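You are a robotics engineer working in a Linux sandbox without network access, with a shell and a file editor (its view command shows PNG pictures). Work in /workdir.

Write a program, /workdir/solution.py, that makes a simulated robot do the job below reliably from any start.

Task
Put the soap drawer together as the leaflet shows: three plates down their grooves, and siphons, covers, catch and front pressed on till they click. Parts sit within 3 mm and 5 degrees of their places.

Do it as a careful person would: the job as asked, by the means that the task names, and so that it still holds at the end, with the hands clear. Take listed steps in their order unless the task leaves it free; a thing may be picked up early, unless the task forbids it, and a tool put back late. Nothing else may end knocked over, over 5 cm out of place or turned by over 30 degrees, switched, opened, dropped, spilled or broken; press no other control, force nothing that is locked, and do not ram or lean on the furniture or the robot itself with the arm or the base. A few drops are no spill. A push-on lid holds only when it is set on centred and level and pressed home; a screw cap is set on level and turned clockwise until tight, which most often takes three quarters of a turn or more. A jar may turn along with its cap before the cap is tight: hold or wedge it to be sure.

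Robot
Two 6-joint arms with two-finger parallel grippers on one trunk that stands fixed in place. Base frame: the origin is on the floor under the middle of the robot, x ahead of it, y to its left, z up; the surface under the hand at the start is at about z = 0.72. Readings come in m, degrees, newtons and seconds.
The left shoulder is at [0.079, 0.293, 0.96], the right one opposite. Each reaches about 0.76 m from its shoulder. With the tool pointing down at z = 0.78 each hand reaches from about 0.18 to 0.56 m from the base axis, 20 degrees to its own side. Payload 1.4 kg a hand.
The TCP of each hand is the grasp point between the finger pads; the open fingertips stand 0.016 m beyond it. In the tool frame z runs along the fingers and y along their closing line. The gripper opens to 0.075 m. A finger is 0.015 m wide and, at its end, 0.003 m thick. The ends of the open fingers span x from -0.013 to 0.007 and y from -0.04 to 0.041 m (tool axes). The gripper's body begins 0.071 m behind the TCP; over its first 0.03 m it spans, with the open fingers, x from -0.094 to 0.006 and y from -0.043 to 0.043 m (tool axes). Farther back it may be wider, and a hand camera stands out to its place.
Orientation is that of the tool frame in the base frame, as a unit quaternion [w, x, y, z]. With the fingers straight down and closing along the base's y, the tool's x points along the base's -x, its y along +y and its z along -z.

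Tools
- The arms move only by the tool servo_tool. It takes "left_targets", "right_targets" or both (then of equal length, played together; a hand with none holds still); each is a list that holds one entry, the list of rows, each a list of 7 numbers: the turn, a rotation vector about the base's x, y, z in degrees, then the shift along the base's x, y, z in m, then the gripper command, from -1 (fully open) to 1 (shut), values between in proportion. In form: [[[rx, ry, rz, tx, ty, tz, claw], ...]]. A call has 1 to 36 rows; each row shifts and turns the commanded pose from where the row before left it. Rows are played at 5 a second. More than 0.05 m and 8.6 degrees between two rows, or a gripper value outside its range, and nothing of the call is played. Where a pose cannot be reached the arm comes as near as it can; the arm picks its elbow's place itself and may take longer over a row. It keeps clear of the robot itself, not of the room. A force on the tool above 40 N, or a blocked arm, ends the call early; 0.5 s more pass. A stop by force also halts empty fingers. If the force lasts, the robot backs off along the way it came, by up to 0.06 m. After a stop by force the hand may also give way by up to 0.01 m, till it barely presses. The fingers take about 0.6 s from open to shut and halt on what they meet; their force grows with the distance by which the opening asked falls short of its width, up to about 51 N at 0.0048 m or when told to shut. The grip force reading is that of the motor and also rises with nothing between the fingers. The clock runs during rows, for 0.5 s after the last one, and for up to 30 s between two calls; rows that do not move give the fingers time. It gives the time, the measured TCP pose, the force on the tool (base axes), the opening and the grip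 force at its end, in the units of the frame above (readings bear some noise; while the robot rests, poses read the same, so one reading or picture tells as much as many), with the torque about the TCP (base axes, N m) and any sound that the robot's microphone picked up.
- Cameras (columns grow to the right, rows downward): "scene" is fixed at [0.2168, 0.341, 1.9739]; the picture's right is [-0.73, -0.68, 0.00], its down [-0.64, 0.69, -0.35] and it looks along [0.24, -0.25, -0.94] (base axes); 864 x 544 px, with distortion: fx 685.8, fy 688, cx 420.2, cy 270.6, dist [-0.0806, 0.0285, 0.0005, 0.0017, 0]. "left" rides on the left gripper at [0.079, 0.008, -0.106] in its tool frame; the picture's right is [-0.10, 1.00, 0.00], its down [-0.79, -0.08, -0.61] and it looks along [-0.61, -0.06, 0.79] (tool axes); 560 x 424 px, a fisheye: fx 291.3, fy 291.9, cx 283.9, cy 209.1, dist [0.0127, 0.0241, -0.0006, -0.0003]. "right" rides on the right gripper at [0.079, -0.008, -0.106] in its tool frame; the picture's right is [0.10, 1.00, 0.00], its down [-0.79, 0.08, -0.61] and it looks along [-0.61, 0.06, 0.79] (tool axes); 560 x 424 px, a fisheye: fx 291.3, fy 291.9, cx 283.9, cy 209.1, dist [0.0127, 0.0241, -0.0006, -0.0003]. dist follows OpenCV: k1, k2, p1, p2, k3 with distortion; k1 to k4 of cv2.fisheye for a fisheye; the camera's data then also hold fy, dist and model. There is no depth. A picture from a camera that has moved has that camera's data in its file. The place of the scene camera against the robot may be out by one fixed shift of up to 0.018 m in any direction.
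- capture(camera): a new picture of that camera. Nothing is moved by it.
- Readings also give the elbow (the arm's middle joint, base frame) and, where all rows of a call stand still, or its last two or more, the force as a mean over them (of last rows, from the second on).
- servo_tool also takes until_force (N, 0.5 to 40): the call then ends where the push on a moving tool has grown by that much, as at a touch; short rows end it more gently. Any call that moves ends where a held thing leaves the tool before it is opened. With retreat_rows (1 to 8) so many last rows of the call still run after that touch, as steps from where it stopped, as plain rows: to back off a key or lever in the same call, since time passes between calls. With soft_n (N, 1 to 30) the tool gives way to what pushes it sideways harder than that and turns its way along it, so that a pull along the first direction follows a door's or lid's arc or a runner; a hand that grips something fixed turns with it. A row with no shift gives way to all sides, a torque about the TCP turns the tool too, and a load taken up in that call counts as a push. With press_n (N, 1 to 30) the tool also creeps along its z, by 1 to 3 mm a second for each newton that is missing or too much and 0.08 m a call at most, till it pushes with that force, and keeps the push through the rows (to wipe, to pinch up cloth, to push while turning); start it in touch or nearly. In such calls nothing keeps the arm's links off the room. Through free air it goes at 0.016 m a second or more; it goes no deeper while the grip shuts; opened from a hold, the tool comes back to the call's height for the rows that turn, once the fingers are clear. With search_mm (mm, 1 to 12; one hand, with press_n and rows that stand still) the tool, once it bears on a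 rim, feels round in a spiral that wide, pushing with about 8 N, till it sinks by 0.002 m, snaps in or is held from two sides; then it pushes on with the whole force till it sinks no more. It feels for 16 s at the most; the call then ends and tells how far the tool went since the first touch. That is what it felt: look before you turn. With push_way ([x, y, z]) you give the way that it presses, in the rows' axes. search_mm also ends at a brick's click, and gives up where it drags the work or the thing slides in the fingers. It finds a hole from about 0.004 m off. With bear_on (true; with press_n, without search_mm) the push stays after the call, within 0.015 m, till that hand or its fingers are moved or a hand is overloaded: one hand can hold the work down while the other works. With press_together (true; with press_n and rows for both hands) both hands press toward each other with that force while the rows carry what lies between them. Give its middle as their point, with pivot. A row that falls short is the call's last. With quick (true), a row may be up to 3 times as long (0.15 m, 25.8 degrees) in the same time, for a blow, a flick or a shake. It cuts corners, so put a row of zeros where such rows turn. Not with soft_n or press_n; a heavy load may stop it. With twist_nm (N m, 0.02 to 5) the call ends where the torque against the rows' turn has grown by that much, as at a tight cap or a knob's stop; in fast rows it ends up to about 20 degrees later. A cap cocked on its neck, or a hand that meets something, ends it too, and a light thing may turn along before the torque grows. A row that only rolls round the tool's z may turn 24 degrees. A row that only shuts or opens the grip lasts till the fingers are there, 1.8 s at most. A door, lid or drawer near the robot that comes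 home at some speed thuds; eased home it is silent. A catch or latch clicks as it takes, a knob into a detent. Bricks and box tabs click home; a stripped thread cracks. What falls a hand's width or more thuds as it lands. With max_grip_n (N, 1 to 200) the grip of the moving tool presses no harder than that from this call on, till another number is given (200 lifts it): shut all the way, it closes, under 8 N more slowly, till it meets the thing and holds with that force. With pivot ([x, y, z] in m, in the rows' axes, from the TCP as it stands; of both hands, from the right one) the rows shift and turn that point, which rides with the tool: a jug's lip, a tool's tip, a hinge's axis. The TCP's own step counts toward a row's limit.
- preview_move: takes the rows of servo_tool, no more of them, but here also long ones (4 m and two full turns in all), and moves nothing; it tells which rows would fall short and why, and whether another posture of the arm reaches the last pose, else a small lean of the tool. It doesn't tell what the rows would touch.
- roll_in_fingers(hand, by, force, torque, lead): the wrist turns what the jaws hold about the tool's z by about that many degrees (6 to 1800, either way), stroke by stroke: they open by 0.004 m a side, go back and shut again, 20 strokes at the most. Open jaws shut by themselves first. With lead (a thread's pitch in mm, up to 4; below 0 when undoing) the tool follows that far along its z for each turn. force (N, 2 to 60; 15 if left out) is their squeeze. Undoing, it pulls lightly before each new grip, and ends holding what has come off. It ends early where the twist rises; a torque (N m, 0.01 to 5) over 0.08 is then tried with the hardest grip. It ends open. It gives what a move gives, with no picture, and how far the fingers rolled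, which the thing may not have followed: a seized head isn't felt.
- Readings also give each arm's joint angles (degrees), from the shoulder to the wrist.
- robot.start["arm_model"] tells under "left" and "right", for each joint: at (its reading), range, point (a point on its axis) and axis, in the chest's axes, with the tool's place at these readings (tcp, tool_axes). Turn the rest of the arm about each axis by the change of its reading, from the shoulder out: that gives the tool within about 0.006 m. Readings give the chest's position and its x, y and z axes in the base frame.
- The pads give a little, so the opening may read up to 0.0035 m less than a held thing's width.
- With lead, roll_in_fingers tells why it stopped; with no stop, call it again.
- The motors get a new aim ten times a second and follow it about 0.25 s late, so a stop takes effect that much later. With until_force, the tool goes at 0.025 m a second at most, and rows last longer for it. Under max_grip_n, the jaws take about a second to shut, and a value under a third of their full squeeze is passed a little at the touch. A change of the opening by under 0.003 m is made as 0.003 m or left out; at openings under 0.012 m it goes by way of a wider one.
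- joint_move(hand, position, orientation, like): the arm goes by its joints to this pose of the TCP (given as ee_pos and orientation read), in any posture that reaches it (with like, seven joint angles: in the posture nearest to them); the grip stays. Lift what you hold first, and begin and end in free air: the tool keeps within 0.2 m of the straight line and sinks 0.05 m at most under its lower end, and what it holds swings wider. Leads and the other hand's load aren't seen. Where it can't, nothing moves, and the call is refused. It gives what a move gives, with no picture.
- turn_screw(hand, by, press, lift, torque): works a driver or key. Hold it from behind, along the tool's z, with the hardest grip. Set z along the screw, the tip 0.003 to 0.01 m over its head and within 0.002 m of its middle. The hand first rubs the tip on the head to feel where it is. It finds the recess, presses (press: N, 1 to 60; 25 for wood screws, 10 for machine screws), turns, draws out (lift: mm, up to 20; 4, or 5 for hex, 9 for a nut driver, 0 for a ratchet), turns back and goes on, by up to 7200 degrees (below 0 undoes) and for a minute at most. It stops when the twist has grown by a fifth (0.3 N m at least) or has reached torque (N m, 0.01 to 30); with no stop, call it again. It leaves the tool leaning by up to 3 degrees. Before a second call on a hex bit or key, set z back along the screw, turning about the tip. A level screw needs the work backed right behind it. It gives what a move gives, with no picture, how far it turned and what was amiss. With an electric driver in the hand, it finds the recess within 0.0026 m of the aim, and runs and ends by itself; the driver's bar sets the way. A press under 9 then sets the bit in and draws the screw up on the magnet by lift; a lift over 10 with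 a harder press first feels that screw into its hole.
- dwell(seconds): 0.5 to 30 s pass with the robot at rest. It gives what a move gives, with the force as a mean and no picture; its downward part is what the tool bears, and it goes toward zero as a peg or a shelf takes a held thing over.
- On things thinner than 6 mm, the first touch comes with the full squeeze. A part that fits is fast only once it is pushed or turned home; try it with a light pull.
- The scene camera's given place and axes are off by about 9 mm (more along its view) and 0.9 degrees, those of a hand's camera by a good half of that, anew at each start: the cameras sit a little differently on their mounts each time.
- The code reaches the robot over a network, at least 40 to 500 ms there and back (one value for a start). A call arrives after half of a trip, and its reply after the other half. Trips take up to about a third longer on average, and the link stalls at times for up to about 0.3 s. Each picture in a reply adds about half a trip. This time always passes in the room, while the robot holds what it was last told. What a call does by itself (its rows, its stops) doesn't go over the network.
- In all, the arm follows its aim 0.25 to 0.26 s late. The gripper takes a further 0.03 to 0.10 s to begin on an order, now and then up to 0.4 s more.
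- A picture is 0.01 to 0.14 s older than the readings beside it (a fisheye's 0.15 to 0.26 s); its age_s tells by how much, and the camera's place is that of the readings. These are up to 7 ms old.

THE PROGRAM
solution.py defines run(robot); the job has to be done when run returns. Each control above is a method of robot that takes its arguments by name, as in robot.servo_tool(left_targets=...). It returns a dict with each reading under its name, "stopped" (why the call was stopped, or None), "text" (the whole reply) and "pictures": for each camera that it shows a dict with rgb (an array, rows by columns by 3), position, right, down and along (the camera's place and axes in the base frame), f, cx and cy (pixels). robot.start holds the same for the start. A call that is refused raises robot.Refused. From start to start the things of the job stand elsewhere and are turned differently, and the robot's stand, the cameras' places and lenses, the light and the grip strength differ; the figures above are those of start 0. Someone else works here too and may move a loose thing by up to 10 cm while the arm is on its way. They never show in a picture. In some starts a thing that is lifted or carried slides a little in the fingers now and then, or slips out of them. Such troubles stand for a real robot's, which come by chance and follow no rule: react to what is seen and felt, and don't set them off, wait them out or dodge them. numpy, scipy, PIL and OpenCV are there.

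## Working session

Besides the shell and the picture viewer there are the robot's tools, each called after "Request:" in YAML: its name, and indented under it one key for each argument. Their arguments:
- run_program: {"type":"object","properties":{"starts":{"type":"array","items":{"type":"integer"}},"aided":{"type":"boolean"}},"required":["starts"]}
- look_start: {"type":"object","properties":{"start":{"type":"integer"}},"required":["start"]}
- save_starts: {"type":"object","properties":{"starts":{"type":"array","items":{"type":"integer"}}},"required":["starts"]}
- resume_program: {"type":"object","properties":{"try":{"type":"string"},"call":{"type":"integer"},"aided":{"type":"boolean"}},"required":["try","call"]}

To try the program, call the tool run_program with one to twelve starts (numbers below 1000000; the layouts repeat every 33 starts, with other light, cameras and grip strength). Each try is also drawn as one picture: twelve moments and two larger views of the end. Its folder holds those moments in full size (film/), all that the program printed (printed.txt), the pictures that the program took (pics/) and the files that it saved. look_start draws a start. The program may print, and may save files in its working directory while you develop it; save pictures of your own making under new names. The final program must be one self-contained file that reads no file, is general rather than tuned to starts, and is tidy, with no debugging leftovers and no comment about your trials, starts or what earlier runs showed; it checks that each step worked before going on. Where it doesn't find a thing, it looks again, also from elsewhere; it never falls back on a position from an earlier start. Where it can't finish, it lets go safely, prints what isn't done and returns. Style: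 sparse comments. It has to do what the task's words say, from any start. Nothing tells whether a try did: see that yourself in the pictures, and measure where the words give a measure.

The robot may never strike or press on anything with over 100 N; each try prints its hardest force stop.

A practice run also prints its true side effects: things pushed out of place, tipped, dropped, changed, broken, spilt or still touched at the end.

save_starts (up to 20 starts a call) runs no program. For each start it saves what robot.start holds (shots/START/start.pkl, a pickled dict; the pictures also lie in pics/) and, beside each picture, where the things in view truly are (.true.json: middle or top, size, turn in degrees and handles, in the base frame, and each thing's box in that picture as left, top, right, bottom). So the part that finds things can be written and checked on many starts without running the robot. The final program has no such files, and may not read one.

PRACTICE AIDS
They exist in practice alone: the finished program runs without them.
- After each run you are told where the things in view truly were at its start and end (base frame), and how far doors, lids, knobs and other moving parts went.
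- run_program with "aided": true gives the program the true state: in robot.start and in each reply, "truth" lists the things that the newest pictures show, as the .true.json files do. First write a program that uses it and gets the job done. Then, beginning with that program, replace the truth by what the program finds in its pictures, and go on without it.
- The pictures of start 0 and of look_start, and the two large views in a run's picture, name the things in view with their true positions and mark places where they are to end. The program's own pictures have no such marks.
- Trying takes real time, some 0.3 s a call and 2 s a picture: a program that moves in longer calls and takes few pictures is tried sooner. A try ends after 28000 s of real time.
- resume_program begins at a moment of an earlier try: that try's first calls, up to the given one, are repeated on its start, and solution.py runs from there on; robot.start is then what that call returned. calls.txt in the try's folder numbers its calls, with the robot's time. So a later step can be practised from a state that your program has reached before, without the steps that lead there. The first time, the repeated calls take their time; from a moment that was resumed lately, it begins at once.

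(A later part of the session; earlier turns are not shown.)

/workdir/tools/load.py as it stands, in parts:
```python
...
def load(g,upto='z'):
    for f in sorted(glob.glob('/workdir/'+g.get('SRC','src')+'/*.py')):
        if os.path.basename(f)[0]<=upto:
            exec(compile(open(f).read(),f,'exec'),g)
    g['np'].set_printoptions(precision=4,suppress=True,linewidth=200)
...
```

Request:
run_program:
  starts: [400,401,402,403,404,405,406,407,408,409]

```text
start 400: the program ran to its end; ended at 1347 s after 722 calls; force stops 0; side effects: none; picture: runs/033_start400/film.png
truly, at the start (base frame, m): blue liquid gate middle [0.507, -0.15, 0.76], turned -90.0 degrees; grey divider middle [0.507, -0.262, 0.76], turned -90.0 degrees; orange lint comb middle [0.565, -0.205, 0.76], turned -90.0 degrees; blue siphon cap middle [0.632, -0.126, 0.74], turned -115.0 degrees; pink well cover middle [0.477, 0.135, 0.74], turned -90.0 degrees; blue siphon cap middle [0.5, 0.342, 0.734], turned 152.0 degrees; yellow well cover middle [0.477, 0.223, 0.74], turned -90.0 degrees; red stop catch middle [0.453, 0.304, 0.735], turned -114.0 degrees; teal drawer front middle [0.444, -0.205, 0.762], turned -90.0 degrees; yellow t-shirt middle [0.566, -0.482, 0.752], its own corners (two of the hem, then the upper outer ends) [[0.57, -0.561, 0.721], [0.562, -0.489, 0.721], [0.664, -0.433, 0.721], [0.489, -0.537, 0.721]], the middle of its top edge [0.588, -0.398, 0.725], 20% lying open
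truly, at the end (base frame, m): blue liquid gate middle [0.501, 0.027, 0.763], turned -90.0 degrees; grey divider middle [0.553, 0.026, 0.763], turned -90.0 degrees; orange lint comb middle [0.605, 0.026, 0.763], turned -90.0 degrees; blue siphon cap middle [0.602, -0.038, 0.763], turned -178.0 degrees; pink well cover middle [0.489, -0.038, 0.783], turned -90.0 degrees; blue siphon cap middle [0.509, -0.038, 0.763], turned 1.0 degrees; yellow well cover middle [0.582, -0.038, 0.783], turned -90.0 degrees; red stop catch middle [0.641, 0.026, 0.78], turned -90.0 degrees; teal drawer front middle [0.425, -0.001, 0.762], turned -90.0 degrees; yellow t-shirt middle [0.566, -0.482, 0.752], its own corners (two of the hem, then the upper outer ends) [[0.57, -0.561, 0.721], [0.562, -0.489, 0.721], [0.664, -0.433, 0.721], [0.489, -0.537, 0.721]], the middle of its top edge [0.588, -0.398, 0.725], 20% lying open
The soap drawer is put together.

start 401: the program ran to its end; ended at 1005 s after 655 calls; force stops 0; side effects: none; picture: runs/033_start401/film.png
truly, at the start (base frame, m): blue liquid gate middle [0.507, -0.1, 0.76], turned -90.0 degrees; grey divider middle [0.507, -0.212, 0.76], turned -90.0 degrees; orange lint comb middle [0.565, -0.155, 0.76], turned -90.0 degrees; blue siphon cap middle [0.65, 0.215, 0.74], turned -79.0 degrees; pink well cover middle [0.477, 0.185, 0.74], turned -90.0 degrees; blue siphon cap middle [0.368, 0.286, 0.734], turned 78.0 degrees; yellow well cover middle [0.477, 0.273, 0.74], turned -90.0 degrees; red stop catch middle [0.47, 0.342, 0.743], turned -90.0 degrees; teal drawer front middle [0.444, -0.155, 0.762], turned -90.0 degrees; yellow t-shirt middle [0.566, -0.432, 0.752], its own corners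 (two of the hem, then the upper outer ends) [[0.57, -0.511, 0.721], [0.562, -0.439, 0.721], [0.664, -0.383, 0.721], [0.489, -0.487, 0.721]], the middle of its top edge [0.588, -0.348, 0.725], 20% lying open
truly, at the end (base frame, m): blue liquid gate middle [0.5, 0.077, 0.763], turned -90.0 degrees; grey divider middle [0.552, 0.077, 0.763], turned -90.0 degrees; orange lint comb middle [0.604, 0.077, 0.763], turned -90.0 degrees; blue siphon cap middle [0.601, 0.012, 0.763], turned 16.0 degrees; pink well cover middle [0.488, 0.012, 0.783], turned -90.0 degrees; blue siphon cap middle [0.508, 0.012, 0.763], turned 116.0 degrees; yellow well cover middle [0.581, 0.012, 0.783], turned -90.0 degrees; red stop catch middle [0.64, 0.077, 0.78], turned -89.0 degrees; teal drawer front middle [0.424, 0.049, 0.762], turned -90.0 degrees; yellow t-shirt middle [0.566, -0.432, 0.752], its own corners (two of the hem, then the upper outer ends) [[0.57, -0.511, 0.721], [0.562, -0.439, 0.721], [0.664, -0.383, 0.721], [0.489, -0.487, 0.721]], the middle of its top edge [0.588, -0.348, 0.725], 20% lying open
The soap drawer is put together.

start 402: the program ran to its end; ended at 946 s after 688 calls; force stops 0; side effects: none; picture: runs/033_start402/film.png
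truly, at the start (base frame, m): blue liquid gate middle [0.507, -0.1, 0.76], turned -90.0 degrees; grey divider middle [0.507, -0.212, 0.76], turned -90.0 degrees; orange lint comb middle [0.565, -0.155, 0.76], turned -90.0 degrees; blue siphon cap middle [0.632, 0.253, 0.74], turned -115.0 degrees; pink well cover middle [0.477, 0.185, 0.74], turned -90.0 degrees; blue siphon cap middle [0.531, 0.453, 0.732], turned -94.0 degrees; yellow well cover middle [0.477, 0.273, 0.74], turned -90.0 degrees; red stop catch middle [0.47, 0.342, 0.743], turned -90.0 degrees; teal drawer front middle [0.444, -0.155, 0.762], turned -90.0 degrees; yellow t-shirt middle [0.566, -0.432, 0.752], its own corners (two of the hem, then the upper outer ends) [[0.57, -0.511, 0.721], [0.562, -0.439, 0.721], [0.664, -0.383, 0.721], [0.489, -0.487, 0.721]], the middle of its top edge [0.588, -0.348, 0.725], 20% lying open
truly, at the end (base frame, m): blue liquid gate middle [0.502, 0.077, 0.763], turned -90.0 degrees; grey divider middle [0.553, 0.076, 0.763], turned -90.0 degrees; orange lint comb middle [0.606, 0.076, 0.763], turned -90.0 degrees; blue siphon cap middle [0.602, 0.012, 0.763], turned -3.0 degrees; pink well cover middle [0.489, 0.012, 0.783], turned -90.0 degrees; blue siphon cap middle [0.509, 0.012, 0.763], turned -126.0 degrees; yellow well cover middle [0.582, 0.012, 0.783], turned -90.0 degrees; red stop catch middle [0.642, 0.076, 0.78], turned -90.0 degrees; teal drawer front middle [0.426, 0.049, 0.762], turned -90.0 degrees; yellow t-shirt middle [0.566, -0.432, 0.752], its own corners (two of the hem, then the upper outer ends) [[0.57, -0.511, 0.721], [0.562, -0.439, 0.721], [0.664, -0.383, 0.721], [0.489, -0.487, 0.721]], the middle of its top edge [0.588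, -0.348, 0.725], 20% lying open
The soap drawer is put together.

start 403: the program ran to its end; ended at 1038 s after 646 calls; force stops 0; side effects: none; picture: runs/033_start403/film.png
truly, at the start (base frame, m): blue liquid gate middle [0.507, -0.05, 0.76], turned -90.0 degrees; grey divider middle [0.507, -0.162, 0.76], turned -90.0 degrees; orange lint comb middle [0.565, -0.105, 0.76], turned -90.0 degrees; blue siphon cap middle [0.633, 0.203, 0.74], turned 134.0 degrees; pink well cover middle [0.477, 0.235, 0.74], turned -90.0 degrees; blue siphon cap middle [0.435, 0.472, 0.734], turned -145.0 degrees; yellow well cover middle [0.477, 0.323, 0.74], turned -90.0 degrees; red stop catch middle [0.47, 0.392, 0.743], turned -90.0 degrees; teal drawer front middle [0.444, -0.105, 0.762], turned -90.0 degrees; yellow t-shirt middle [0.566, -0.382, 0.752], its own corners (two of the hem, then the upper outer ends) [[0.57, -0.461, 0.721], [0.562, -0.389, 0.721], [0.664, -0.333, 0.721], [0.489, -0.437, 0.721]], the middle of its top edge [0.588, -0.298, 0.725], 20% lying open
truly, at the end (base frame, m): blue liquid gate middle [0.501, 0.126, 0.763], turned -90.0 degrees; grey divider middle [0.553, 0.126, 0.763], turned -90.0 degrees; orange lint comb middle [0.605, 0.126, 0.763], turned -90.0 degrees; blue siphon cap middle [0.602, 0.062, 0.763], turned -27.0 degrees; pink well cover middle [0.489, 0.061, 0.783], turned -90.0 degrees; blue siphon cap middle [0.509, 0.061, 0.763], turned -38.0 degrees; yellow well cover middle [0.582, 0.062, 0.783], turned -90.0 degrees; red stop catch middle [0.641, 0.126, 0.78], turned -89.0 degrees; teal drawer front middle [0.425, 0.098, 0.762], turned -90.0 degrees; yellow t-shirt middle [0.566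, -0.382, 0.752], its own corners (two of the hem, then the upper outer ends) [[0.57, -0.461, 0.721], [0.562, -0.389, 0.721], [0.664, -0.333, 0.721], [0.489, -0.437, 0.721]], the middle of its top edge [0.588, -0.298, 0.725], 20% lying open
The soap drawer is put together.

start 404: the program ran to its end; ended at 1140 s after 694 calls; force stops 0; side effects: none; picture: runs/033_start404/film.png
truly, at the start (base frame, m): blue liquid gate middle [0.507, -0.1, 0.76], turned -90.0 degrees; grey divider middle [0.507, -0.212, 0.76], turned -90.0 degrees; orange lint comb middle [0.565, -0.155, 0.76], turned -90.0 degrees; blue siphon cap middle [0.638, 0.251, 0.74], turned 123.0 degrees; pink well cover middle [0.477, 0.185, 0.74], turned -90.0 degrees; blue siphon cap middle [0.433, 0.417, 0.732], turned 17.0 degrees; yellow well cover middle [0.477, 0.273, 0.74], turned -90.0 degrees; red stop catch middle [0.48, 0.346, 0.735], turned -135.0 degrees; teal drawer front middle [0.444, -0.155, 0.762], turned -90.0 degrees; yellow t-shirt middle [0.566, -0.432, 0.752], its own corners (two of the hem, then the upper outer ends) [[0.57, -0.511, 0.721], [0.562, -0.439, 0.721], [0.664, -0.383, 0.721], [0.489, -0.487, 0.721]], the middle of its top edge [0.588, -0.348, 0.725], 20% lying open
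truly, at the end (base frame, m): blue liquid gate middle [0.501, 0.076, 0.763], turned -90.0 degrees; grey divider middle [0.553, 0.076, 0.763], turned -90.0 degrees; orange lint comb middle [0.605, 0.076, 0.763], turned -90.0 degrees; blue siphon cap middle [0.602, 0.012, 0.763], turned -163.0 degrees; pink well cover middle [0.489, 0.011, 0.783], turned -90.0 degrees; blue siphon cap middle [0.509, 0.011, 0.763], turned 46.0 degrees; yellow well cover middle [0.582, 0.012, 0.783], turned -90.0 degrees; red stop catch middle [0.641, 0.076, 0.78], turned -91.0 degrees; teal drawer front middle [0.425, 0.048, 0.762], turned -90.0 degrees; yellow t-shirt middle [0.566, -0.432, 0.752], its own corners (two of the hem, then the upper outer ends) [[0.57, -0.511, 0.721], [0.562, -0.439, 0.721], [0.664, -0.383, 0.721], [0.489, -0.487, 0.721]], the middle of its top edge [0.588, -0.348, 0.725], 20% lying open
The soap drawer is put together.

start 405: the program ran to its end; ended at 1031 s after 700 calls; force stops 0; side effects: none; picture: runs/033_start405/film.png
truly, at the start (base frame, m): blue liquid gate middle [0.557, -0.2, 0.76], turned -90.0 degrees; grey divider middle [0.557, -0.312, 0.76], turned -90.0 degrees; orange lint comb middle [0.615, -0.255, 0.76], turned -90.0 degrees; blue siphon cap middle [0.69, -0.186, 0.74], turned 150.0 degrees; pink well cover middle [0.527, 0.085, 0.74], turned -90.0 degrees; blue siphon cap middle [0.446, 0.251, 0.732], turned 150.0 degrees; yellow well cover middle [0.527, 0.173, 0.74], turned -90.0 degrees; red stop catch middle [0.517, 0.26, 0.735], turned 101.0 degrees; teal drawer front middle [0.494, -0.255, 0.762], turned -90.0 degrees; white soap drawer middle [0.591, -0.05, 0.753], turned -90.0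 degrees; green work board middle [0.63, -0.05, 0.731], turned -90.0 degrees
truly, at the end (base frame, m): blue liquid gate middle [0.551, -0.024, 0.763], turned -90.0 degrees; grey divider middle [0.603, -0.025, 0.763], turned -90.0 degrees; orange lint comb middle [0.655, -0.024, 0.763], turned -90.0 degrees; blue siphon cap middle [0.651, -0.089, 0.763], turned 4.0 degrees; pink well cover middle [0.538, -0.089, 0.783], turned -90.0 degrees; blue siphon cap middle [0.558, -0.089, 0.763], turned 23.0 degrees; yellow well cover middle [0.631, -0.089, 0.783], turned -90.0 degrees; red stop catch middle [0.691, -0.025, 0.78], turned -90.0 degrees; teal drawer front middle [0.475, -0.052, 0.762], turned -90.0 degrees; yellow t-shirt middle [0.616, -0.532, 0.752], its own corners (two of the hem, then the upper outer ends) [[0.62, -0.611, 0.721], [0.612, -0.539, 0.721], [0.714, -0.483, 0.721], [0.539, -0.587, 0.721]], the middle of its top edge [0.638, -0.448, 0.725], 20% lying open
The soap drawer is put together.

start 406: the program ran to its end; ended at 1278 s after 703 calls; force stops 0; side effects: none; picture: runs/033_start406/film.png
truly, at the start (base frame, m): blue liquid gate middle [0.507, -0.1, 0.76], turned -90.0 degrees; grey divider middle [0.507, -0.212, 0.76], turned -90.0 degrees; orange lint comb middle [0.565, -0.155, 0.76], turned -90.0 degrees; blue siphon cap middle [0.628, 0.262, 0.74], turned 83.0 degrees; pink well cover middle [0.477, 0.185, 0.74], turned -90.0 degrees; blue siphon cap middle [0.384, 0.364, 0.734], turned 46.0 degrees; yellow well cover middle [0.477, 0.273, 0.74], turned -90.0 degrees; red stop catch middle [0.47, 0.342, 0.743], turned -90.0 degrees; teal drawer front middle [0.42, -0.172, 0.737], turned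 -99.0 degrees; white soap drawer middle [0.542, 0.05, 0.753], turned -90.0 degrees; green work board middle [0.58, 0.05, 0.731], turned -90.0 degrees
truly, at the end (base frame, m): blue liquid gate middle [0.5, 0.075, 0.763], turned -90.0 degrees; grey divider middle [0.552, 0.075, 0.763], turned -90.0 degrees; orange lint comb middle [0.604, 0.074, 0.763], turned -90.0 degrees; blue siphon cap middle [0.6, 0.01, 0.763], turned -6.0 degrees; pink well cover middle [0.487, 0.01, 0.783], turned -91.0 degrees; blue siphon cap middle [0.507, 0.01, 0.763], turned 174.0 degrees; yellow well cover middle [0.58, 0.01, 0.783], turned -90.0 degrees; red stop catch middle [0.64, 0.074, 0.78], turned -90.0 degrees; teal drawer front middle [0.424, 0.048, 0.762], turned -91.0 degrees; yellow t-shirt middle [0.566, -0.432, 0.752], its own corners (two of the hem, then the upper outer ends) [[0.57, -0.511, 0.721], [0.562, -0.439, 0.721], [0.664, -0.383, 0.721], [0.489, -0.487, 0.721]], the middle of its top edge [0.588, -0.348, 0.725], 20% lying open
The soap drawer is put together.

start 407: the program ran to its end; ended at 1230 s after 763 calls; force stops 0; side effects: none; picture: runs/033_start407/film.png
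truly, at the start (base frame, m): blue liquid gate middle [0.507, -0.05, 0.76], turned -90.0 degrees; grey divider middle [0.507, -0.162, 0.76], turned -90.0 degrees; orange lint comb middle [0.565, -0.105, 0.76], turned -90.0 degrees; blue siphon cap middle [0.619, -0.052, 0.74], turned 170.0 degrees; pink well cover middle [0.477, 0.235, 0.74], turned -90.0 degrees; blue siphon cap middle [0.518, 0.461, 0.734], turned 175.0 degrees; yellow well cover middle [0.477, 0.323, 0.74], turned -90.0 degrees; red stop catch middle [0.485, 0.409, 0.735], turned 76.0 degrees; teal drawer front middle [0.463, -0.076, 0.739], turned 91.0 degrees; white soap drawer middle [0.542, 0.1, 0.753], turned -90.0 degrees; green work board middle [0.58, 0.1, 0.731], turned -90.0 degrees; yellow t-shirt middle [0.566, -0.382, 0.752], its own corners (two of the hem, then the upper outer ends) [[0.57, -0.461, 0.721], [0.562, -0.389, 0.721], [0.664, -0.333, 0.721], [0.489, -0.437, 0.721]], the middle of its top edge [0.588, -0.298, 0.725], 20% lying open
truly, at the end (base frame, m): blue liquid gate middle [0.5, 0.128, 0.763], turned -90.0 degrees; grey divider middle [0.552, 0.127, 0.763], turned -90.0 degrees; orange lint comb middle [0.604, 0.127, 0.763], turned -90.0 degrees; blue siphon cap middle [0.6, 0.062, 0.763], turned -147.0 degrees; pink well cover middle [0.487, 0.063, 0.783], turned -90.0 degrees; blue siphon cap middle [0.507, 0.063, 0.763], turned -47.0 degrees; yellow well cover middle [0.58, 0.062, 0.783], turned -91.0 degrees; red stop catch middle [0.64, 0.126, 0.78], turned -90.0 degrees; teal drawer front middle [0.424, 0.1, 0.762], turned -90.0 degrees; yellow t-shirt middle [0.566, -0.382, 0.752], its own corners (two of the hem, then the upper outer ends) [[0.57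, -0.461, 0.721], [0.562, -0.389, 0.721], [0.664, -0.333, 0.721], [0.489, -0.437, 0.721]], the middle of its top edge [0.588, -0.298, 0.725], 20% lying open
The soap drawer is put together.

start 408: the program ran to its end; ended at 1202 s after 777 calls; force stops 0; side effects: none; picture: runs/033_start408/film.png
truly, at the start (base frame, m): blue liquid gate middle [0.507, -0.1, 0.76], turned -90.0 degrees; grey divider middle [0.507, -0.212, 0.76], turned -90.0 degrees; orange lint comb middle [0.565, -0.155, 0.76], turned -90.0 degrees; blue siphon cap middle [0.66, -0.069, 0.74], turned -164.0 degrees; pink well cover middle [0.477, 0.185, 0.74], turned -90.0 degrees; blue siphon cap middle [0.533, 0.409, 0.732], turned 110.0 degrees; yellow well cover middle [0.477, 0.273, 0.74], turned -90.0 degrees; red stop catch middle [0.451, 0.357, 0.735], turned -148.0 degrees; teal drawer front middle [0.423, -0.144, 0.739], turned -123.0 degrees; yellow t-shirt middle [0.566, -0.432, 0.752], its own corners (two of the hem, then the upper outer ends) [[0.57, -0.511, 0.721], [0.562, -0.439, 0.721], [0.664, -0.383, 0.721], [0.489, -0.487, 0.721]], the middle of its top edge [0.589, -0.348, 0.725], 20% lying open; white soap drawer middle [0.541, 0.05, 0.753], turned -90.0 degrees; green work board middle [0.58, 0.05, 0.731], turned -90.0 degrees
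truly, at the end (base frame, m): blue liquid gate middle [0.501, 0.076, 0.763], turned -90.0 degrees; grey divider middle [0.552, 0.076, 0.763], turned -90.0 degrees; orange lint comb middle [0.605, 0.076, 0.763], turned -90.0 degrees; blue siphon cap middle [0.602, 0.012, 0.763], turned -17.0 degrees; pink well cover middle [0.489, 0.011, 0.783], turned -90.0 degrees; blue siphon cap middle [0.509, 0.012, 0.763], turned 49.0 degrees; yellow well cover middle [0.582, 0.012, 0.783], turned -90.0 degrees; red stop catch middle [0.641, 0.076, 0.78], turned -90.0 degrees; teal drawer front middle [0.425, 0.048, 0.762], turned -90.0 degrees; yellow t-shirt middle [0.566, -0.432, 0.752], its own corners (two of the hem, then the upper outer ends) [[0.57, -0.511, 0.721], [0.562, -0.439, 0.721], [0.664, -0.383, 0.721], [0.489, -0.487, 0.721]], the middle of its top edge [0.589, -0.348, 0.725], 20% lying open
The soap drawer is put together.

start 409: the program ran to its end; ended at 954 s after 681 calls; force stops 0; side effects: none; picture: runs/033_start409/film.png
truly, at the start (base frame, m): blue liquid gate middle [0.557, -0.2, 0.76], turned -90.0 degrees; grey divider middle [0.557, -0.312, 0.76], turned -90.0 degrees; orange lint comb middle [0.615, -0.255, 0.76], turned -90.0 degrees; blue siphon cap middle [0.705, 0.079, 0.74], turned -165.0 degrees; pink well cover middle [0.527, 0.085, 0.74], turned -90.0 degrees; blue siphon cap middle [0.514, 0.32, 0.732], turned 130.0 degrees; yellow well cover middle [0.527, 0.173, 0.74], turned -90.0 degrees; red stop catch middle [0.52, 0.242, 0.743], turned -90.0 degrees; teal drawer front middle [0.494, -0.255, 0.762], turned -90.0 degrees; yellow t-shirt middle [0.616, -0.532, 0.752], its own corners (two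 of the hem, then the upper outer ends) [[0.62, -0.611, 0.721], [0.612, -0.539, 0.721], [0.714, -0.483, 0.721], [0.539, -0.587, 0.721]], the middle of its top edge [0.638, -0.448, 0.725], 20% lying open
truly, at the end (base frame, m): blue liquid gate middle [0.55, -0.023, 0.763], turned -90.0 degrees; grey divider middle [0.602, -0.023, 0.763], turned -90.0 degrees; orange lint comb middle [0.654, -0.024, 0.763], turned -90.0 degrees; blue siphon cap middle [0.557, -0.088, 0.763], turned -178.0 degrees; pink well cover middle [0.537, -0.088, 0.783], turned -90.0 degrees; blue siphon cap middle [0.65, -0.088, 0.763], turned 42.0 degrees; yellow well cover middle [0.63, -0.088, 0.783], turned -90.0 degrees; red stop catch middle [0.69, -0.024, 0.78], turned -89.0 degrees; teal drawer front middle [0.474, -0.051, 0.762], turned -90.0 degrees; yellow t-shirt middle [0.616, -0.532, 0.752], its own corners (two of the hem, then the upper outer ends) [[0.62, -0.611, 0.721], [0.612, -0.539, 0.721], [0.714, -0.483, 0.721], [0.539, -0.587, 0.721]], the middle of its top edge [0.638, -0.448, 0.725], 20% lying open
The soap drawer is put together.
```

View /workdir/runs/033_start407/film.png

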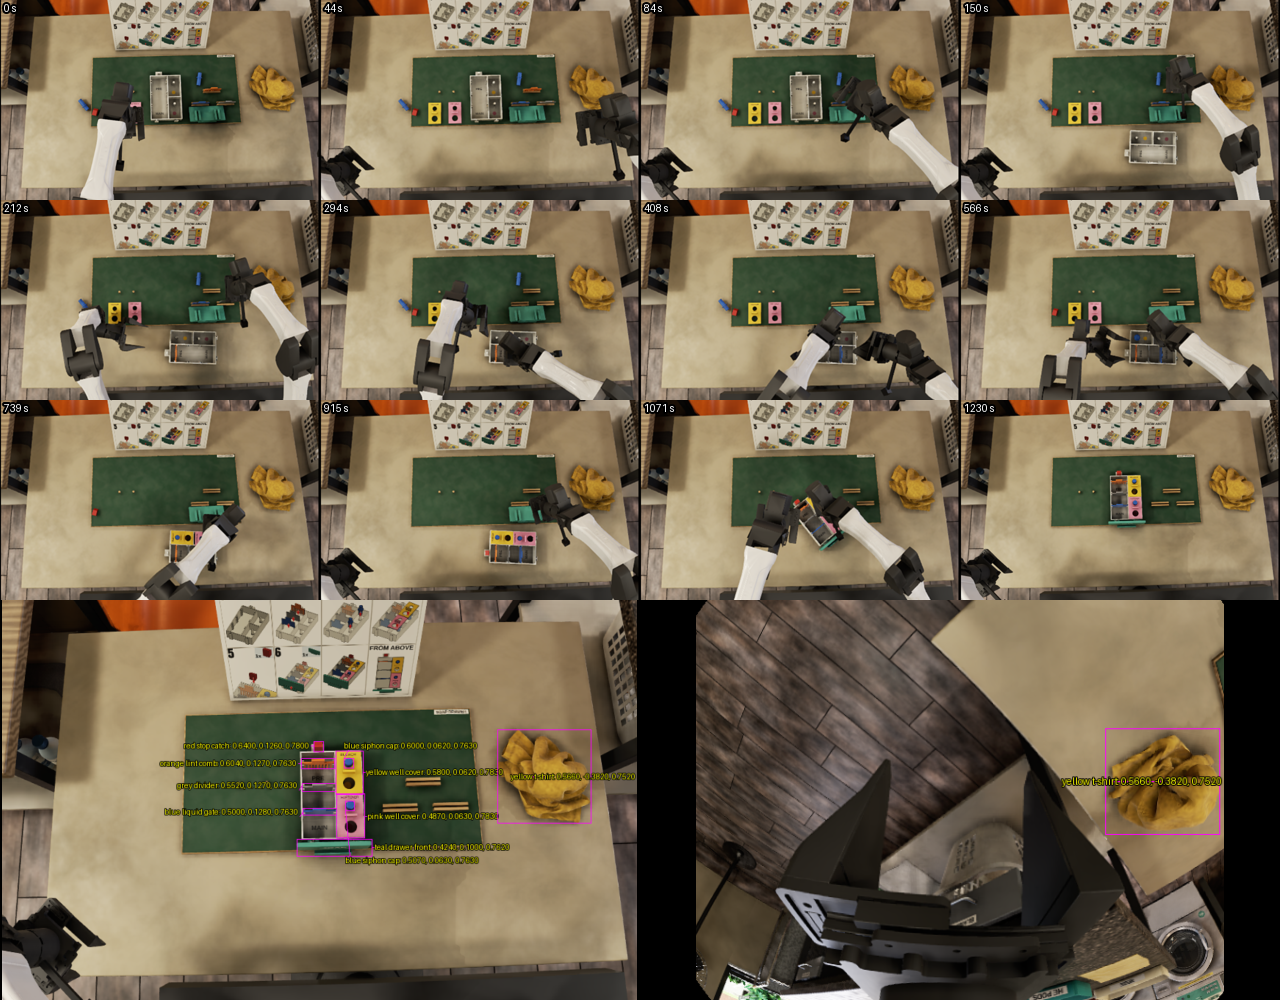

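```bash
cd /workdir; cp solution.py tmp/solution_033.py; ls runs/033_start400 ; head -5 runs/033_start400/calls.txt | cut -c1-300; for d in runs/033_*; do echo $d $(grep -c . $d/calls.txt) $(grep -oiE "thud|slip|left the|stopped|crack|snap|click|refus" $d/calls.txt | sort | uniq -c | tr '\n' ' '); done
```

```text
calls.txt
film
film.png
pics
printed.txt
solution.py
1 5.3 s servo_tool
2 7.0 s servo_tool
3 8.5 s dwell
4 8.9 s capture
5 10.7 s servo_tool
runs/033_start400 722
runs/033_start401 655
runs/033_start402 688
runs/033_start403 646
runs/033_start404 694
runs/033_start405 700
runs/033_start406 703
runs/033_start407 763
runs/033_start408 777
runs/033_start409 681
```

```bash
cd /workdir; ls runs/033_start407/pics | head -4; ls runs/033_start407/pics | wc -l; cat runs/033_start407/pics/$(ls runs/033_start407/pics | grep json | head -1) | head -c 600; echo; cat > tools/highs.py <<'E'
"""highs.py runglob: lists the pictures taken from the high overlook poses (each later group is a new search)."""
import sys,glob,json,os,re
for d in sorted(glob.glob('/workdir/runs/'+sys.argv[1])):
    hi=[]
    for f in sorted(glob.glob(d+'/pics/*.json')):
        if 'true' in f or 'scene' in f: continue
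        j=json.load(open(f))
        p=j.get('position')
        if p and p[2]>1.07: hi.append((os.path.basename(f)[:-5],round(p[2],2)))
    print(os.path.basename(d),hi)
E
python3 tools/highs.py '033_*'
```

```text
000_left.json
000_left.png
000_right.json
000_right.png
554
{"position": [0.272, 0.2499, 1.0609], "right": [0.1004, 0.9949, -0.01], "down": [0.7837, -0.073, 0.6168], "along": [0.613, -0.0698, -0.787], "f": 291.3, "cx": 283.9, "cy": 209.1, "fy": 291.9, "dist": [0.0127, 0.0241, -0.0006, -0.0003], "model": "fisheye", "age_s": 0.187}
033_start400 [('000_right', 1.11), ('023_left', 1.11), ('025_right', 1.1), ('026_left', 1.11), ('027_right', 1.1), ('032_left', 1.1), ('033_right', 1.11), ('086_left', 1.1), ('087_right', 1.11)]
033_start401 [('000_right', 1.09), ('022_left', 1.11), ('023_right', 1.1), ('024_left', 1.11), ('025_right', 1.1), ('031_left', 1.11), ('032_right', 1.1)]
033_start402 [('000_left', 1.11), ('021_left', 1.11), ('022_right', 1.1), ('023_left', 1.11), ('024_right', 1.1), ('029_left', 1.1), ('030_right', 1.1)]
033_start403 [('000_right', 1.08), ('022_left', 1.11), ('023_right', 1.1), ('024_left', 1.11), ('026_right', 1.1), ('031_left', 1.11), ('032_right', 1.1)]
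033_start404 [('000_left', 1.09), ('000_right', 1.11), ('022_left', 1.11), ('023_right', 1.1), ('024_left', 1.11), ('025_right', 1.1), ('030_left', 1.11), ('031_right', 1.11)]
033_start405 [('022_left', 1.1), ('023_right', 1.1), ('024_left', 1.1), ('025_right', 1.1), ('030_left', 1.11), ('031_right', 1.11), ('206_left', 1.11), ('207_right', 1.11)]
033_start406 [('000_left', 1.09), ('000_right', 1.1), ('023_left', 1.11), ('024_right', 1.1), ('025_left', 1.11), ('026_right', 1.1), ('031_left', 1.1), ('032_right', 1.11), ('341_left', 1.1), ('342_right', 1.11)]
033_start407 [('000_right', 1.11), ('022_left', 1.11), ('023_right', 1.1), ('024_left', 1.11), ('025_right', 1.1), ('030_left', 1.1), ('031_right', 1.1), ('760_left', 1.1), ('761_right', 1.1), ('788_left', 1.11), ('789_right', 1.11)]
033_start408 [('000_left', 1.11), ('022_left', 1.11), ('023_right', 1.11), ('024_left', 1.11), ('026_right', 1.11), ('031_left', 1.1), ('032_right', 1.11)]
033_start409 [('000_left', 1.09), ('021_left', 1.11), ('022_right', 1.1), ('023_left', 1.11), ('024_right', 1.1), ('029_left', 1.11), ('030_right', 1.11)]
```

```bash
cd /workdir; cat tools/mj.py; ls runs/033_start407/pics/*.png | awk -F/ '{print $4}' | awk -F_ '$1>=725' | tr '\n' ' '; echo; ls runs/033_start400/pics/*.png | awk -F/ '{print $4}' | awk -F_ '$1>=50 && $1<=110' | tr '\n' ' '; echo; ls runs/033_start405/pics/*.png | awk -F/ '{print $4}' | awk -F_ '$1>=185 && $1<=220' | tr '\n' ' '; echo;  ls runs/033_start406/pics/*.png | awk -F/ '{print $4}' | awk -F_ '$1>=315 && $1<=360' | tr '\n' ' '
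```

```text
import sys;sys.path.insert(0,'/workdir/tools');from mont import *
cols=int(sys.argv[1]);w=min(1120,1600//cols);fs=sys.argv[2:]
ims=[cv2.imread(f) for f in fs]
mont([cv2.resize(i,None,fx=w/i.shape[1],fy=w/i.shape[1],interpolation=cv2.INTER_AREA) for i in ims],cols,labels=[f.split('/')[-1] for f in fs])
732_left.png 733_right.png 738_right.png 741_right.png 744_right.png 747_right.png 751_right.png 760_left.png 761_right.png 767_left.png 770_left.png 773_left.png 776_left.png 781_left.png 788_left.png 789_right.png 795_left.png 798_left.png 802_left.png 805_left.png 809_left.png 812_left.png 820_left.png 
054_right.png 058_right.png 062_right.png 069_right.png 072_right.png 077_right.png 086_left.png 087_right.png 096_right.png 099_right.png 104_right.png 107_right.png 
185_right.png 186_left.png 189_right.png 190_left.png 194_right.png 195_left.png 199_right.png 200_left.png 206_left.png 207_right.png 214_right.png 217_right.png 220_right.png 
320_left.png 321_right.png 324_left.png 325_right.png 335_left.png 336_right.png 341_left.png 342_right.png 348_left.png 351_left.png 355_left.png 359_left.png 
```

```bash
cd /workdir/runs/033_start407/pics; python3 /workdir/tools/mj.py 4 741_right.png 744_right.png 747_right.png 751_right.png 760_left.png 773_left.png 776_left.png 781_left.png 788_left.png 809_left.png 812_left.png 820_left.png; cp /workdir/tmp/a.png /workdir/tmp/a407.png; cd /workdir/runs; python3 /workdir/tools/mj.py 4 033_start400/pics/{072_right,077_right,087_right,099_right}.png 033_start405/pics/{031_right,199_right,207_right,214_right}.png 033_start406/pics/{031_left,324_left,335_left,341_left}.png; cp /workdir/tmp/a.png /workdir/tmp/aoth.png
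```

```text
(no output)
```

View /workdir/tmp/a407.png

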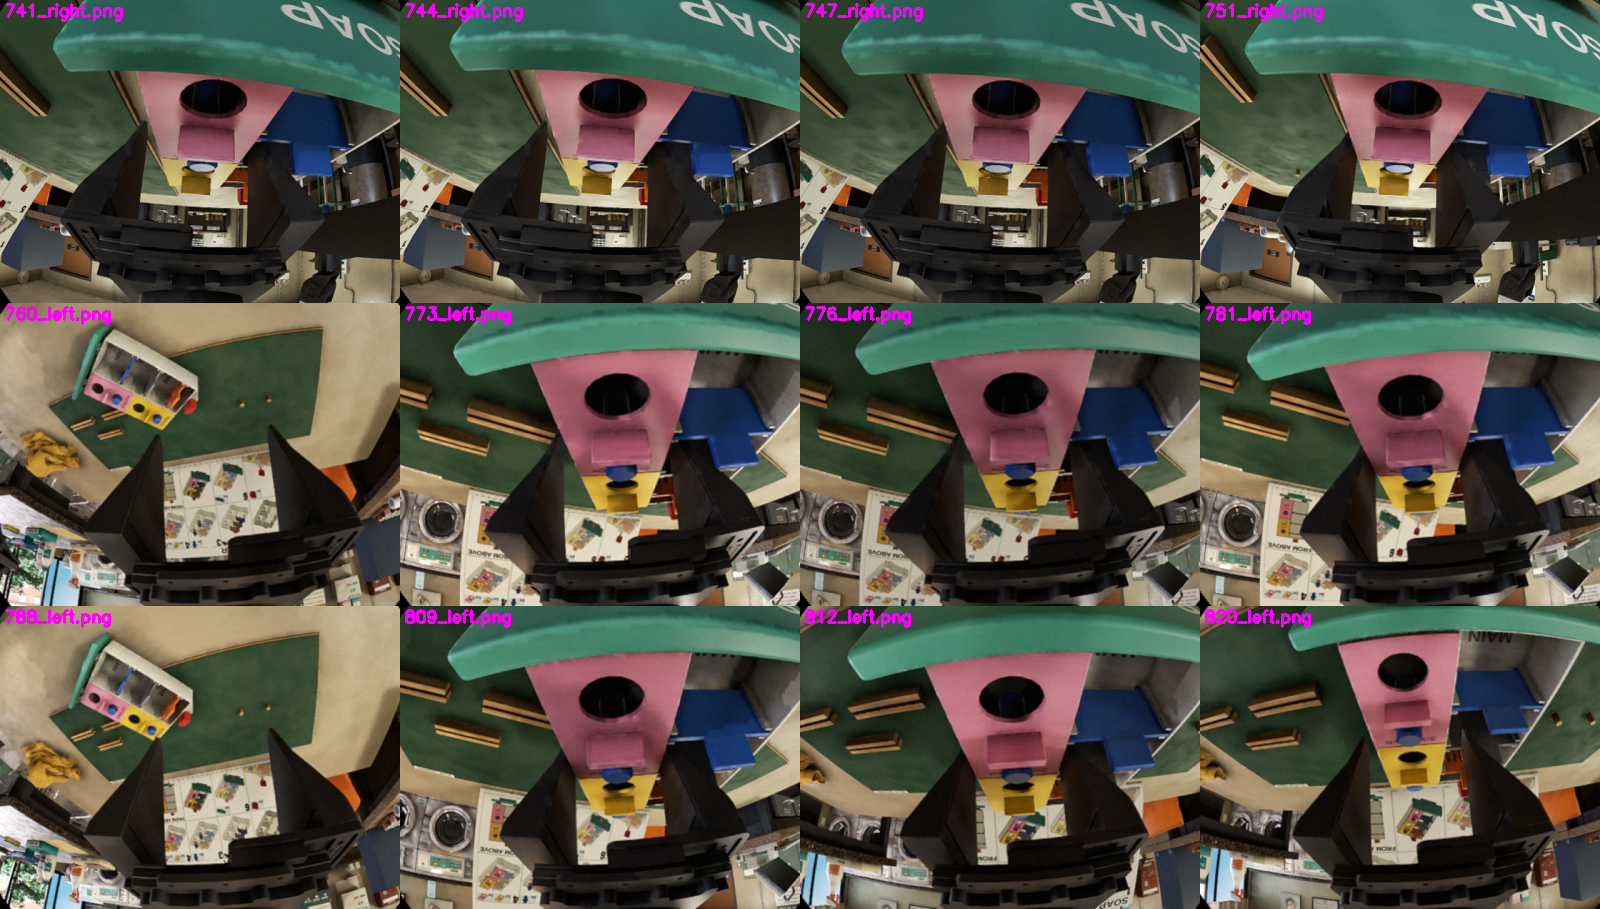

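View /workdir/tmp/aoth.png

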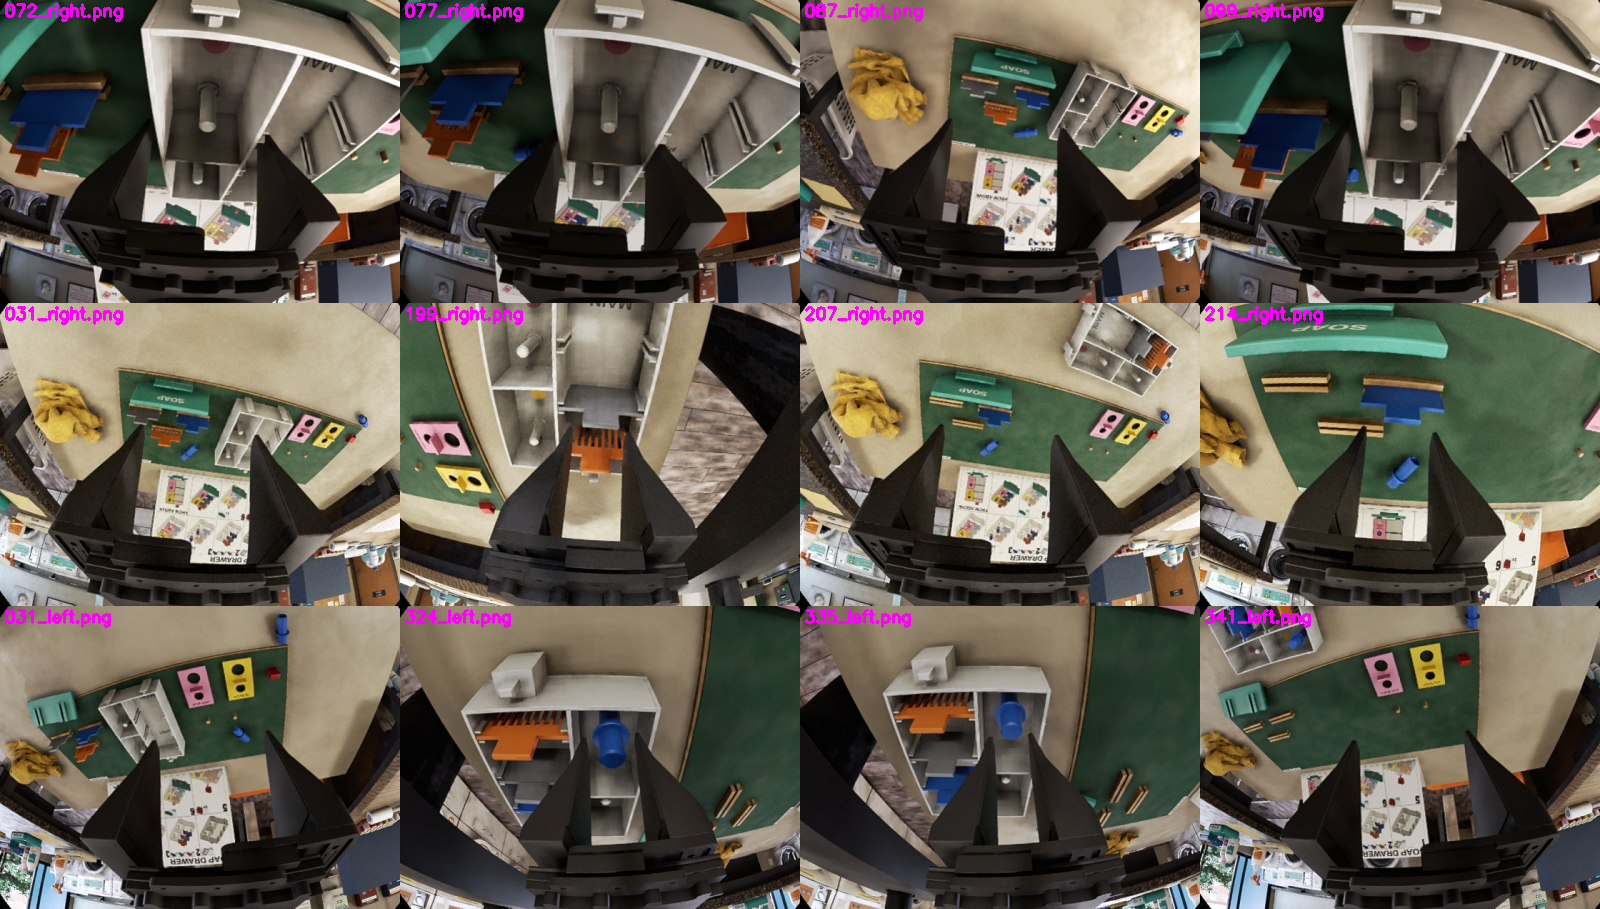

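```bash
cd /workdir; grep -E "stopped" runs/0{15,17,19,26,28,29}_*/log.txt | cut -c1-260 | head -40; cat exp/dbg.py | head -80
```

```text
runs/015_start22/log.txt:[355|769] TROUBLE the right arm was stopped on its way
runs/015_start7/log.txt:[49|116] servo_tool ['stopped in row 5 (right hand): the held thing left the tool; the commanded pose is now the measured one']
runs/017_start50/log.txt:[305|734] servo_tool ['stopped in row 13 (left hand): the held thing left the tool; the commanded pose is now the measured one']
runs/017_start50/log.txt:[305|734] TROUBLE the left arm was stopped on its way
runs/019_start88/log.txt:[60|162] servo_tool ['stopped in row 8 (right hand): the held thing left the tool; the commanded pose is now the measured one']
runs/019_start88/log.txt:[60|162] TROUBLE the right arm was stopped on its way
runs/026_start10267/log.txt:[72|180] servo_tool ['stopped in row 12 (right hand): the held thing left the tool; the commanded pose is now the measured one']
runs/026_start10267/log.txt:[72|180] TROUBLE the right arm was stopped on its way
runs/026_start10267/log.txt:[616|1746] servo_tool ['stopped in row 19 (left hand): the held thing left the tool; the commanded pose is now the measured one']
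runs/026_start10267/log.txt:[616|1746] TROUBLE the left arm was stopped on its way
runs/026_start217/log.txt:[644|1669] servo_tool ['stopped in row 5 (right hand): the held thing left the tool; the commanded pose is now the measured one']
runs/026_start217/log.txt:[644|1669] TROUBLE the right arm was stopped on its way
runs/028_start343/log.txt:[60|123] servo_tool ['stopped in row 12 (right hand): the held thing left the tool; the commanded pose is now the measured one']
runs/028_start343/log.txt:[60|123] TROUBLE the right arm was stopped on its way
runs/028_start345/log.txt:[392|922] servo_tool ['stopped in row 16 (right hand): the held thing left the tool; the commanded pose is now the measured one']
runs/028_start345/log.txt:[392|922] TROUBLE the right arm was stopped on its way
import pickle,os,time,sys
np.set_printoptions(precision=1,suppress=True,linewidth=200)
def overlay(view,bodies,scale=2,hands=False):
    im=cv2.resize((255*np.clip(view.rgb[...,::-1]/255,0,1)**.7).astype(np.uint8),None,fx=scale,fy=scale,interpolation=cv2.INTER_CUBIC)
    for b in list(bodies)+(view.robot if hands else []):
        e=Edges(view,b,list(bodies)+view.robot,most=3000)
        if not len(e.index): continue
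        if b.colour: e.search(2);r=e.residuals()[0];p=apply(b.T,b.shape.points[e.index]);W=e.weight
        else: p=apply(b.T,b.shape.points[e.index]);r=W=np.zeros(len(p))
        for uv,w,m in zip(view.project(p),W,r):
            cv2.circle(im,tuple(((uv+.5)*scale*16-8).astype(int)),8,(0,255,255) if not b.colour else (0,255,0) if w>.12 and abs(m)<1.2 else (255,0,255),-1,cv2.LINE_AA,4)
    return im
N=[0];PICS={};T0=time.time()
def fmt(T): return f'{T[:3,3]*1e3} {np.degrees(log_rot(T[:3,:3]))}'
def say(*a): print(f'[{N[0]}|{time.time()-T0:.0f}]',*a)
_call=Link.call
def call(self,tool,**k):
    N[0]+=1
    r=_call(self,tool,**k)
    if tool=='capture': PICS.update(r['pictures'])
    extra=[l for l in r['text'].split('\n') if not l.startswith(('stops so far','clock','left_','right_','chest','left joints','right joints'))] if tool!='capture' else []
    if extra: say(tool,extra)
    return r
Link.call=call
_look=Bench.look
def look(self,*arms,**k):
    os.makedirs('ov',exist_ok=True)
    before=[a.T for a in arms];t=time.process_time()
    _settle=self.settle
    def settle(arms,views,at=None):
        robot,self.link.robot=self.link.robot,None;del self.settle
        state=self.link.state;self.link.state={k:v for k,v in state.items() if k!='pictures'}
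        try:
            D=dict(n=N[0],at=at and at.name,board=self.board.local,arms={a.name:dict(local=a.local,cov=a.cov,camera=a.camera,gain=a.gain,error=a.error,error_cov=a.error_cov,seen_at=a.seen_at,order=a.order,opening=a.opening) for a in self.arms},state=self.link.state,
              things={b.name:(b.local,b.cov,b.parent and b.parent.name) for b in self.things()},looking=[a.name for a in arms],pics={a.name:dict(PICS[a.name],rgb=cv2.imencode('.png',np.asarray(PICS[a.name]['rgb']))[1]) for a in arms},clicked={p.name:p.clicked for p in self.parts})
            pickle.dump(D,open(f'ov/{N[0]:04d}.pkl','wb'))
        finally: self.link.robot=robot;self.link.state=state
        try: return _settle(arms,views,at)
        finally:
            for a,v in zip(arms,views): cv2.imwrite(f'ov/{N[0]:04d}_{a.name}.jpg',overlay(v,[self.board]+self.things()))
    self.settle=settle
    views,groups=_look(self,*arms,**k)
    for a,v,b in zip(arms,views,before):
        d=twist_between(b,a.T)
        say('look',a.name,'moved',d[3:]*1e3,np.degrees(d[:3]),' '.join(f'{e.body.name.split()[-1][:4]}:{m.share:.2f}/{m.due}' for e in groups if e.view is v for m in [match([e])] if m.due>15 and e.body.colour!='wood'),[p.name for p in self.parts if p.astray] or '',f'{time.process_time()-t:.1f}s')
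    return views,groups
Bench.look=look
LOG=open('log.txt','w')
def say(*a): print(f'[{N[0]}|{time.time()-T0:.0f}]',*a,file=LOG,flush=True)
def traced(cls,name,show=None):
    f=getattr(cls,name)
    def g(self,*a,**k):
        if not show: say('>',name,*[x.name for x in a if hasattr(x,'name')])
        r=f(self,*a,**k)
        if show: say(name,show(self,r,*a,**k))
        return r
    setattr(cls,name,g)
for n in ('find','inspect','pick','hand_over','insert','press','rest','press_anew','move_drawer','put_down','recover'): traced(Job,n)
def gtxt(s): 
    T=s.place@s.grasp.pose
    return f"{s.arm.name} w{s.grasp.width*1e3:.0f} at{s.grasp.pose[:3,3]*1e3} z{(T[:3,2]).round(2).tolist()} xz{T[2,0]:.2f} room{s.arm.solve(T)[1]:.0f}"
traced(Planner,'plan',lambda s,r,*a: r and ' | '.join(gtxt(x) for x in r))
traced(Planner,'removal',lambda s,r,*a: ' | '.join(gtxt(x) for x in r)+fmt(r[1].place))
traced(Job,'offset',lambda s,r,p,*a: fmt(inv(s.seat(p))@p.T)+' drawer '+fmt(s.drawer.T)+(f' F{p.parent.force} grip {fmt(p.local)}' if p.parent in s.arms else ''))
traced(Job,'sink',lambda s,r,*a: r)
traced(Bench,'contest',lambda s,r,t,*a: f'{t.name} {r[0]:.2f} '+(str(twist_between(t.local,r[1])*[57,57,57,1e3,1e3,1e3]) if t.local is not None else ''))
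traced(Bench,'locate',lambda s,r,t,v: f'{t.name} {r and fmt(t.T)}')
traced(Job,'assemble',lambda s,r,p: 'DONE '+p.name+f' clicked {p.clicked} t={s.link.state["clock"]:.0f}')
def _init(self,*a): Exception.__init__(self,*a);say('TROUBLE',*a)
Trouble.__init__=_init
traced(Bench,'find_board',lambda s,r: fmt(s.board.T)+str([a.gain*100 for a in s.arms]))
traced(Arm,'calibrate',lambda s,r: f'{s.name} {r}')
traced(Arm,'push',lambda s,r,read,f: f'{f} F{s.force} ')
traced(Arm,'set_opening',lambda s,r,o: f'{s.name} {o*1e3:.1f} -> {s.width*1e3:.1f}')
```

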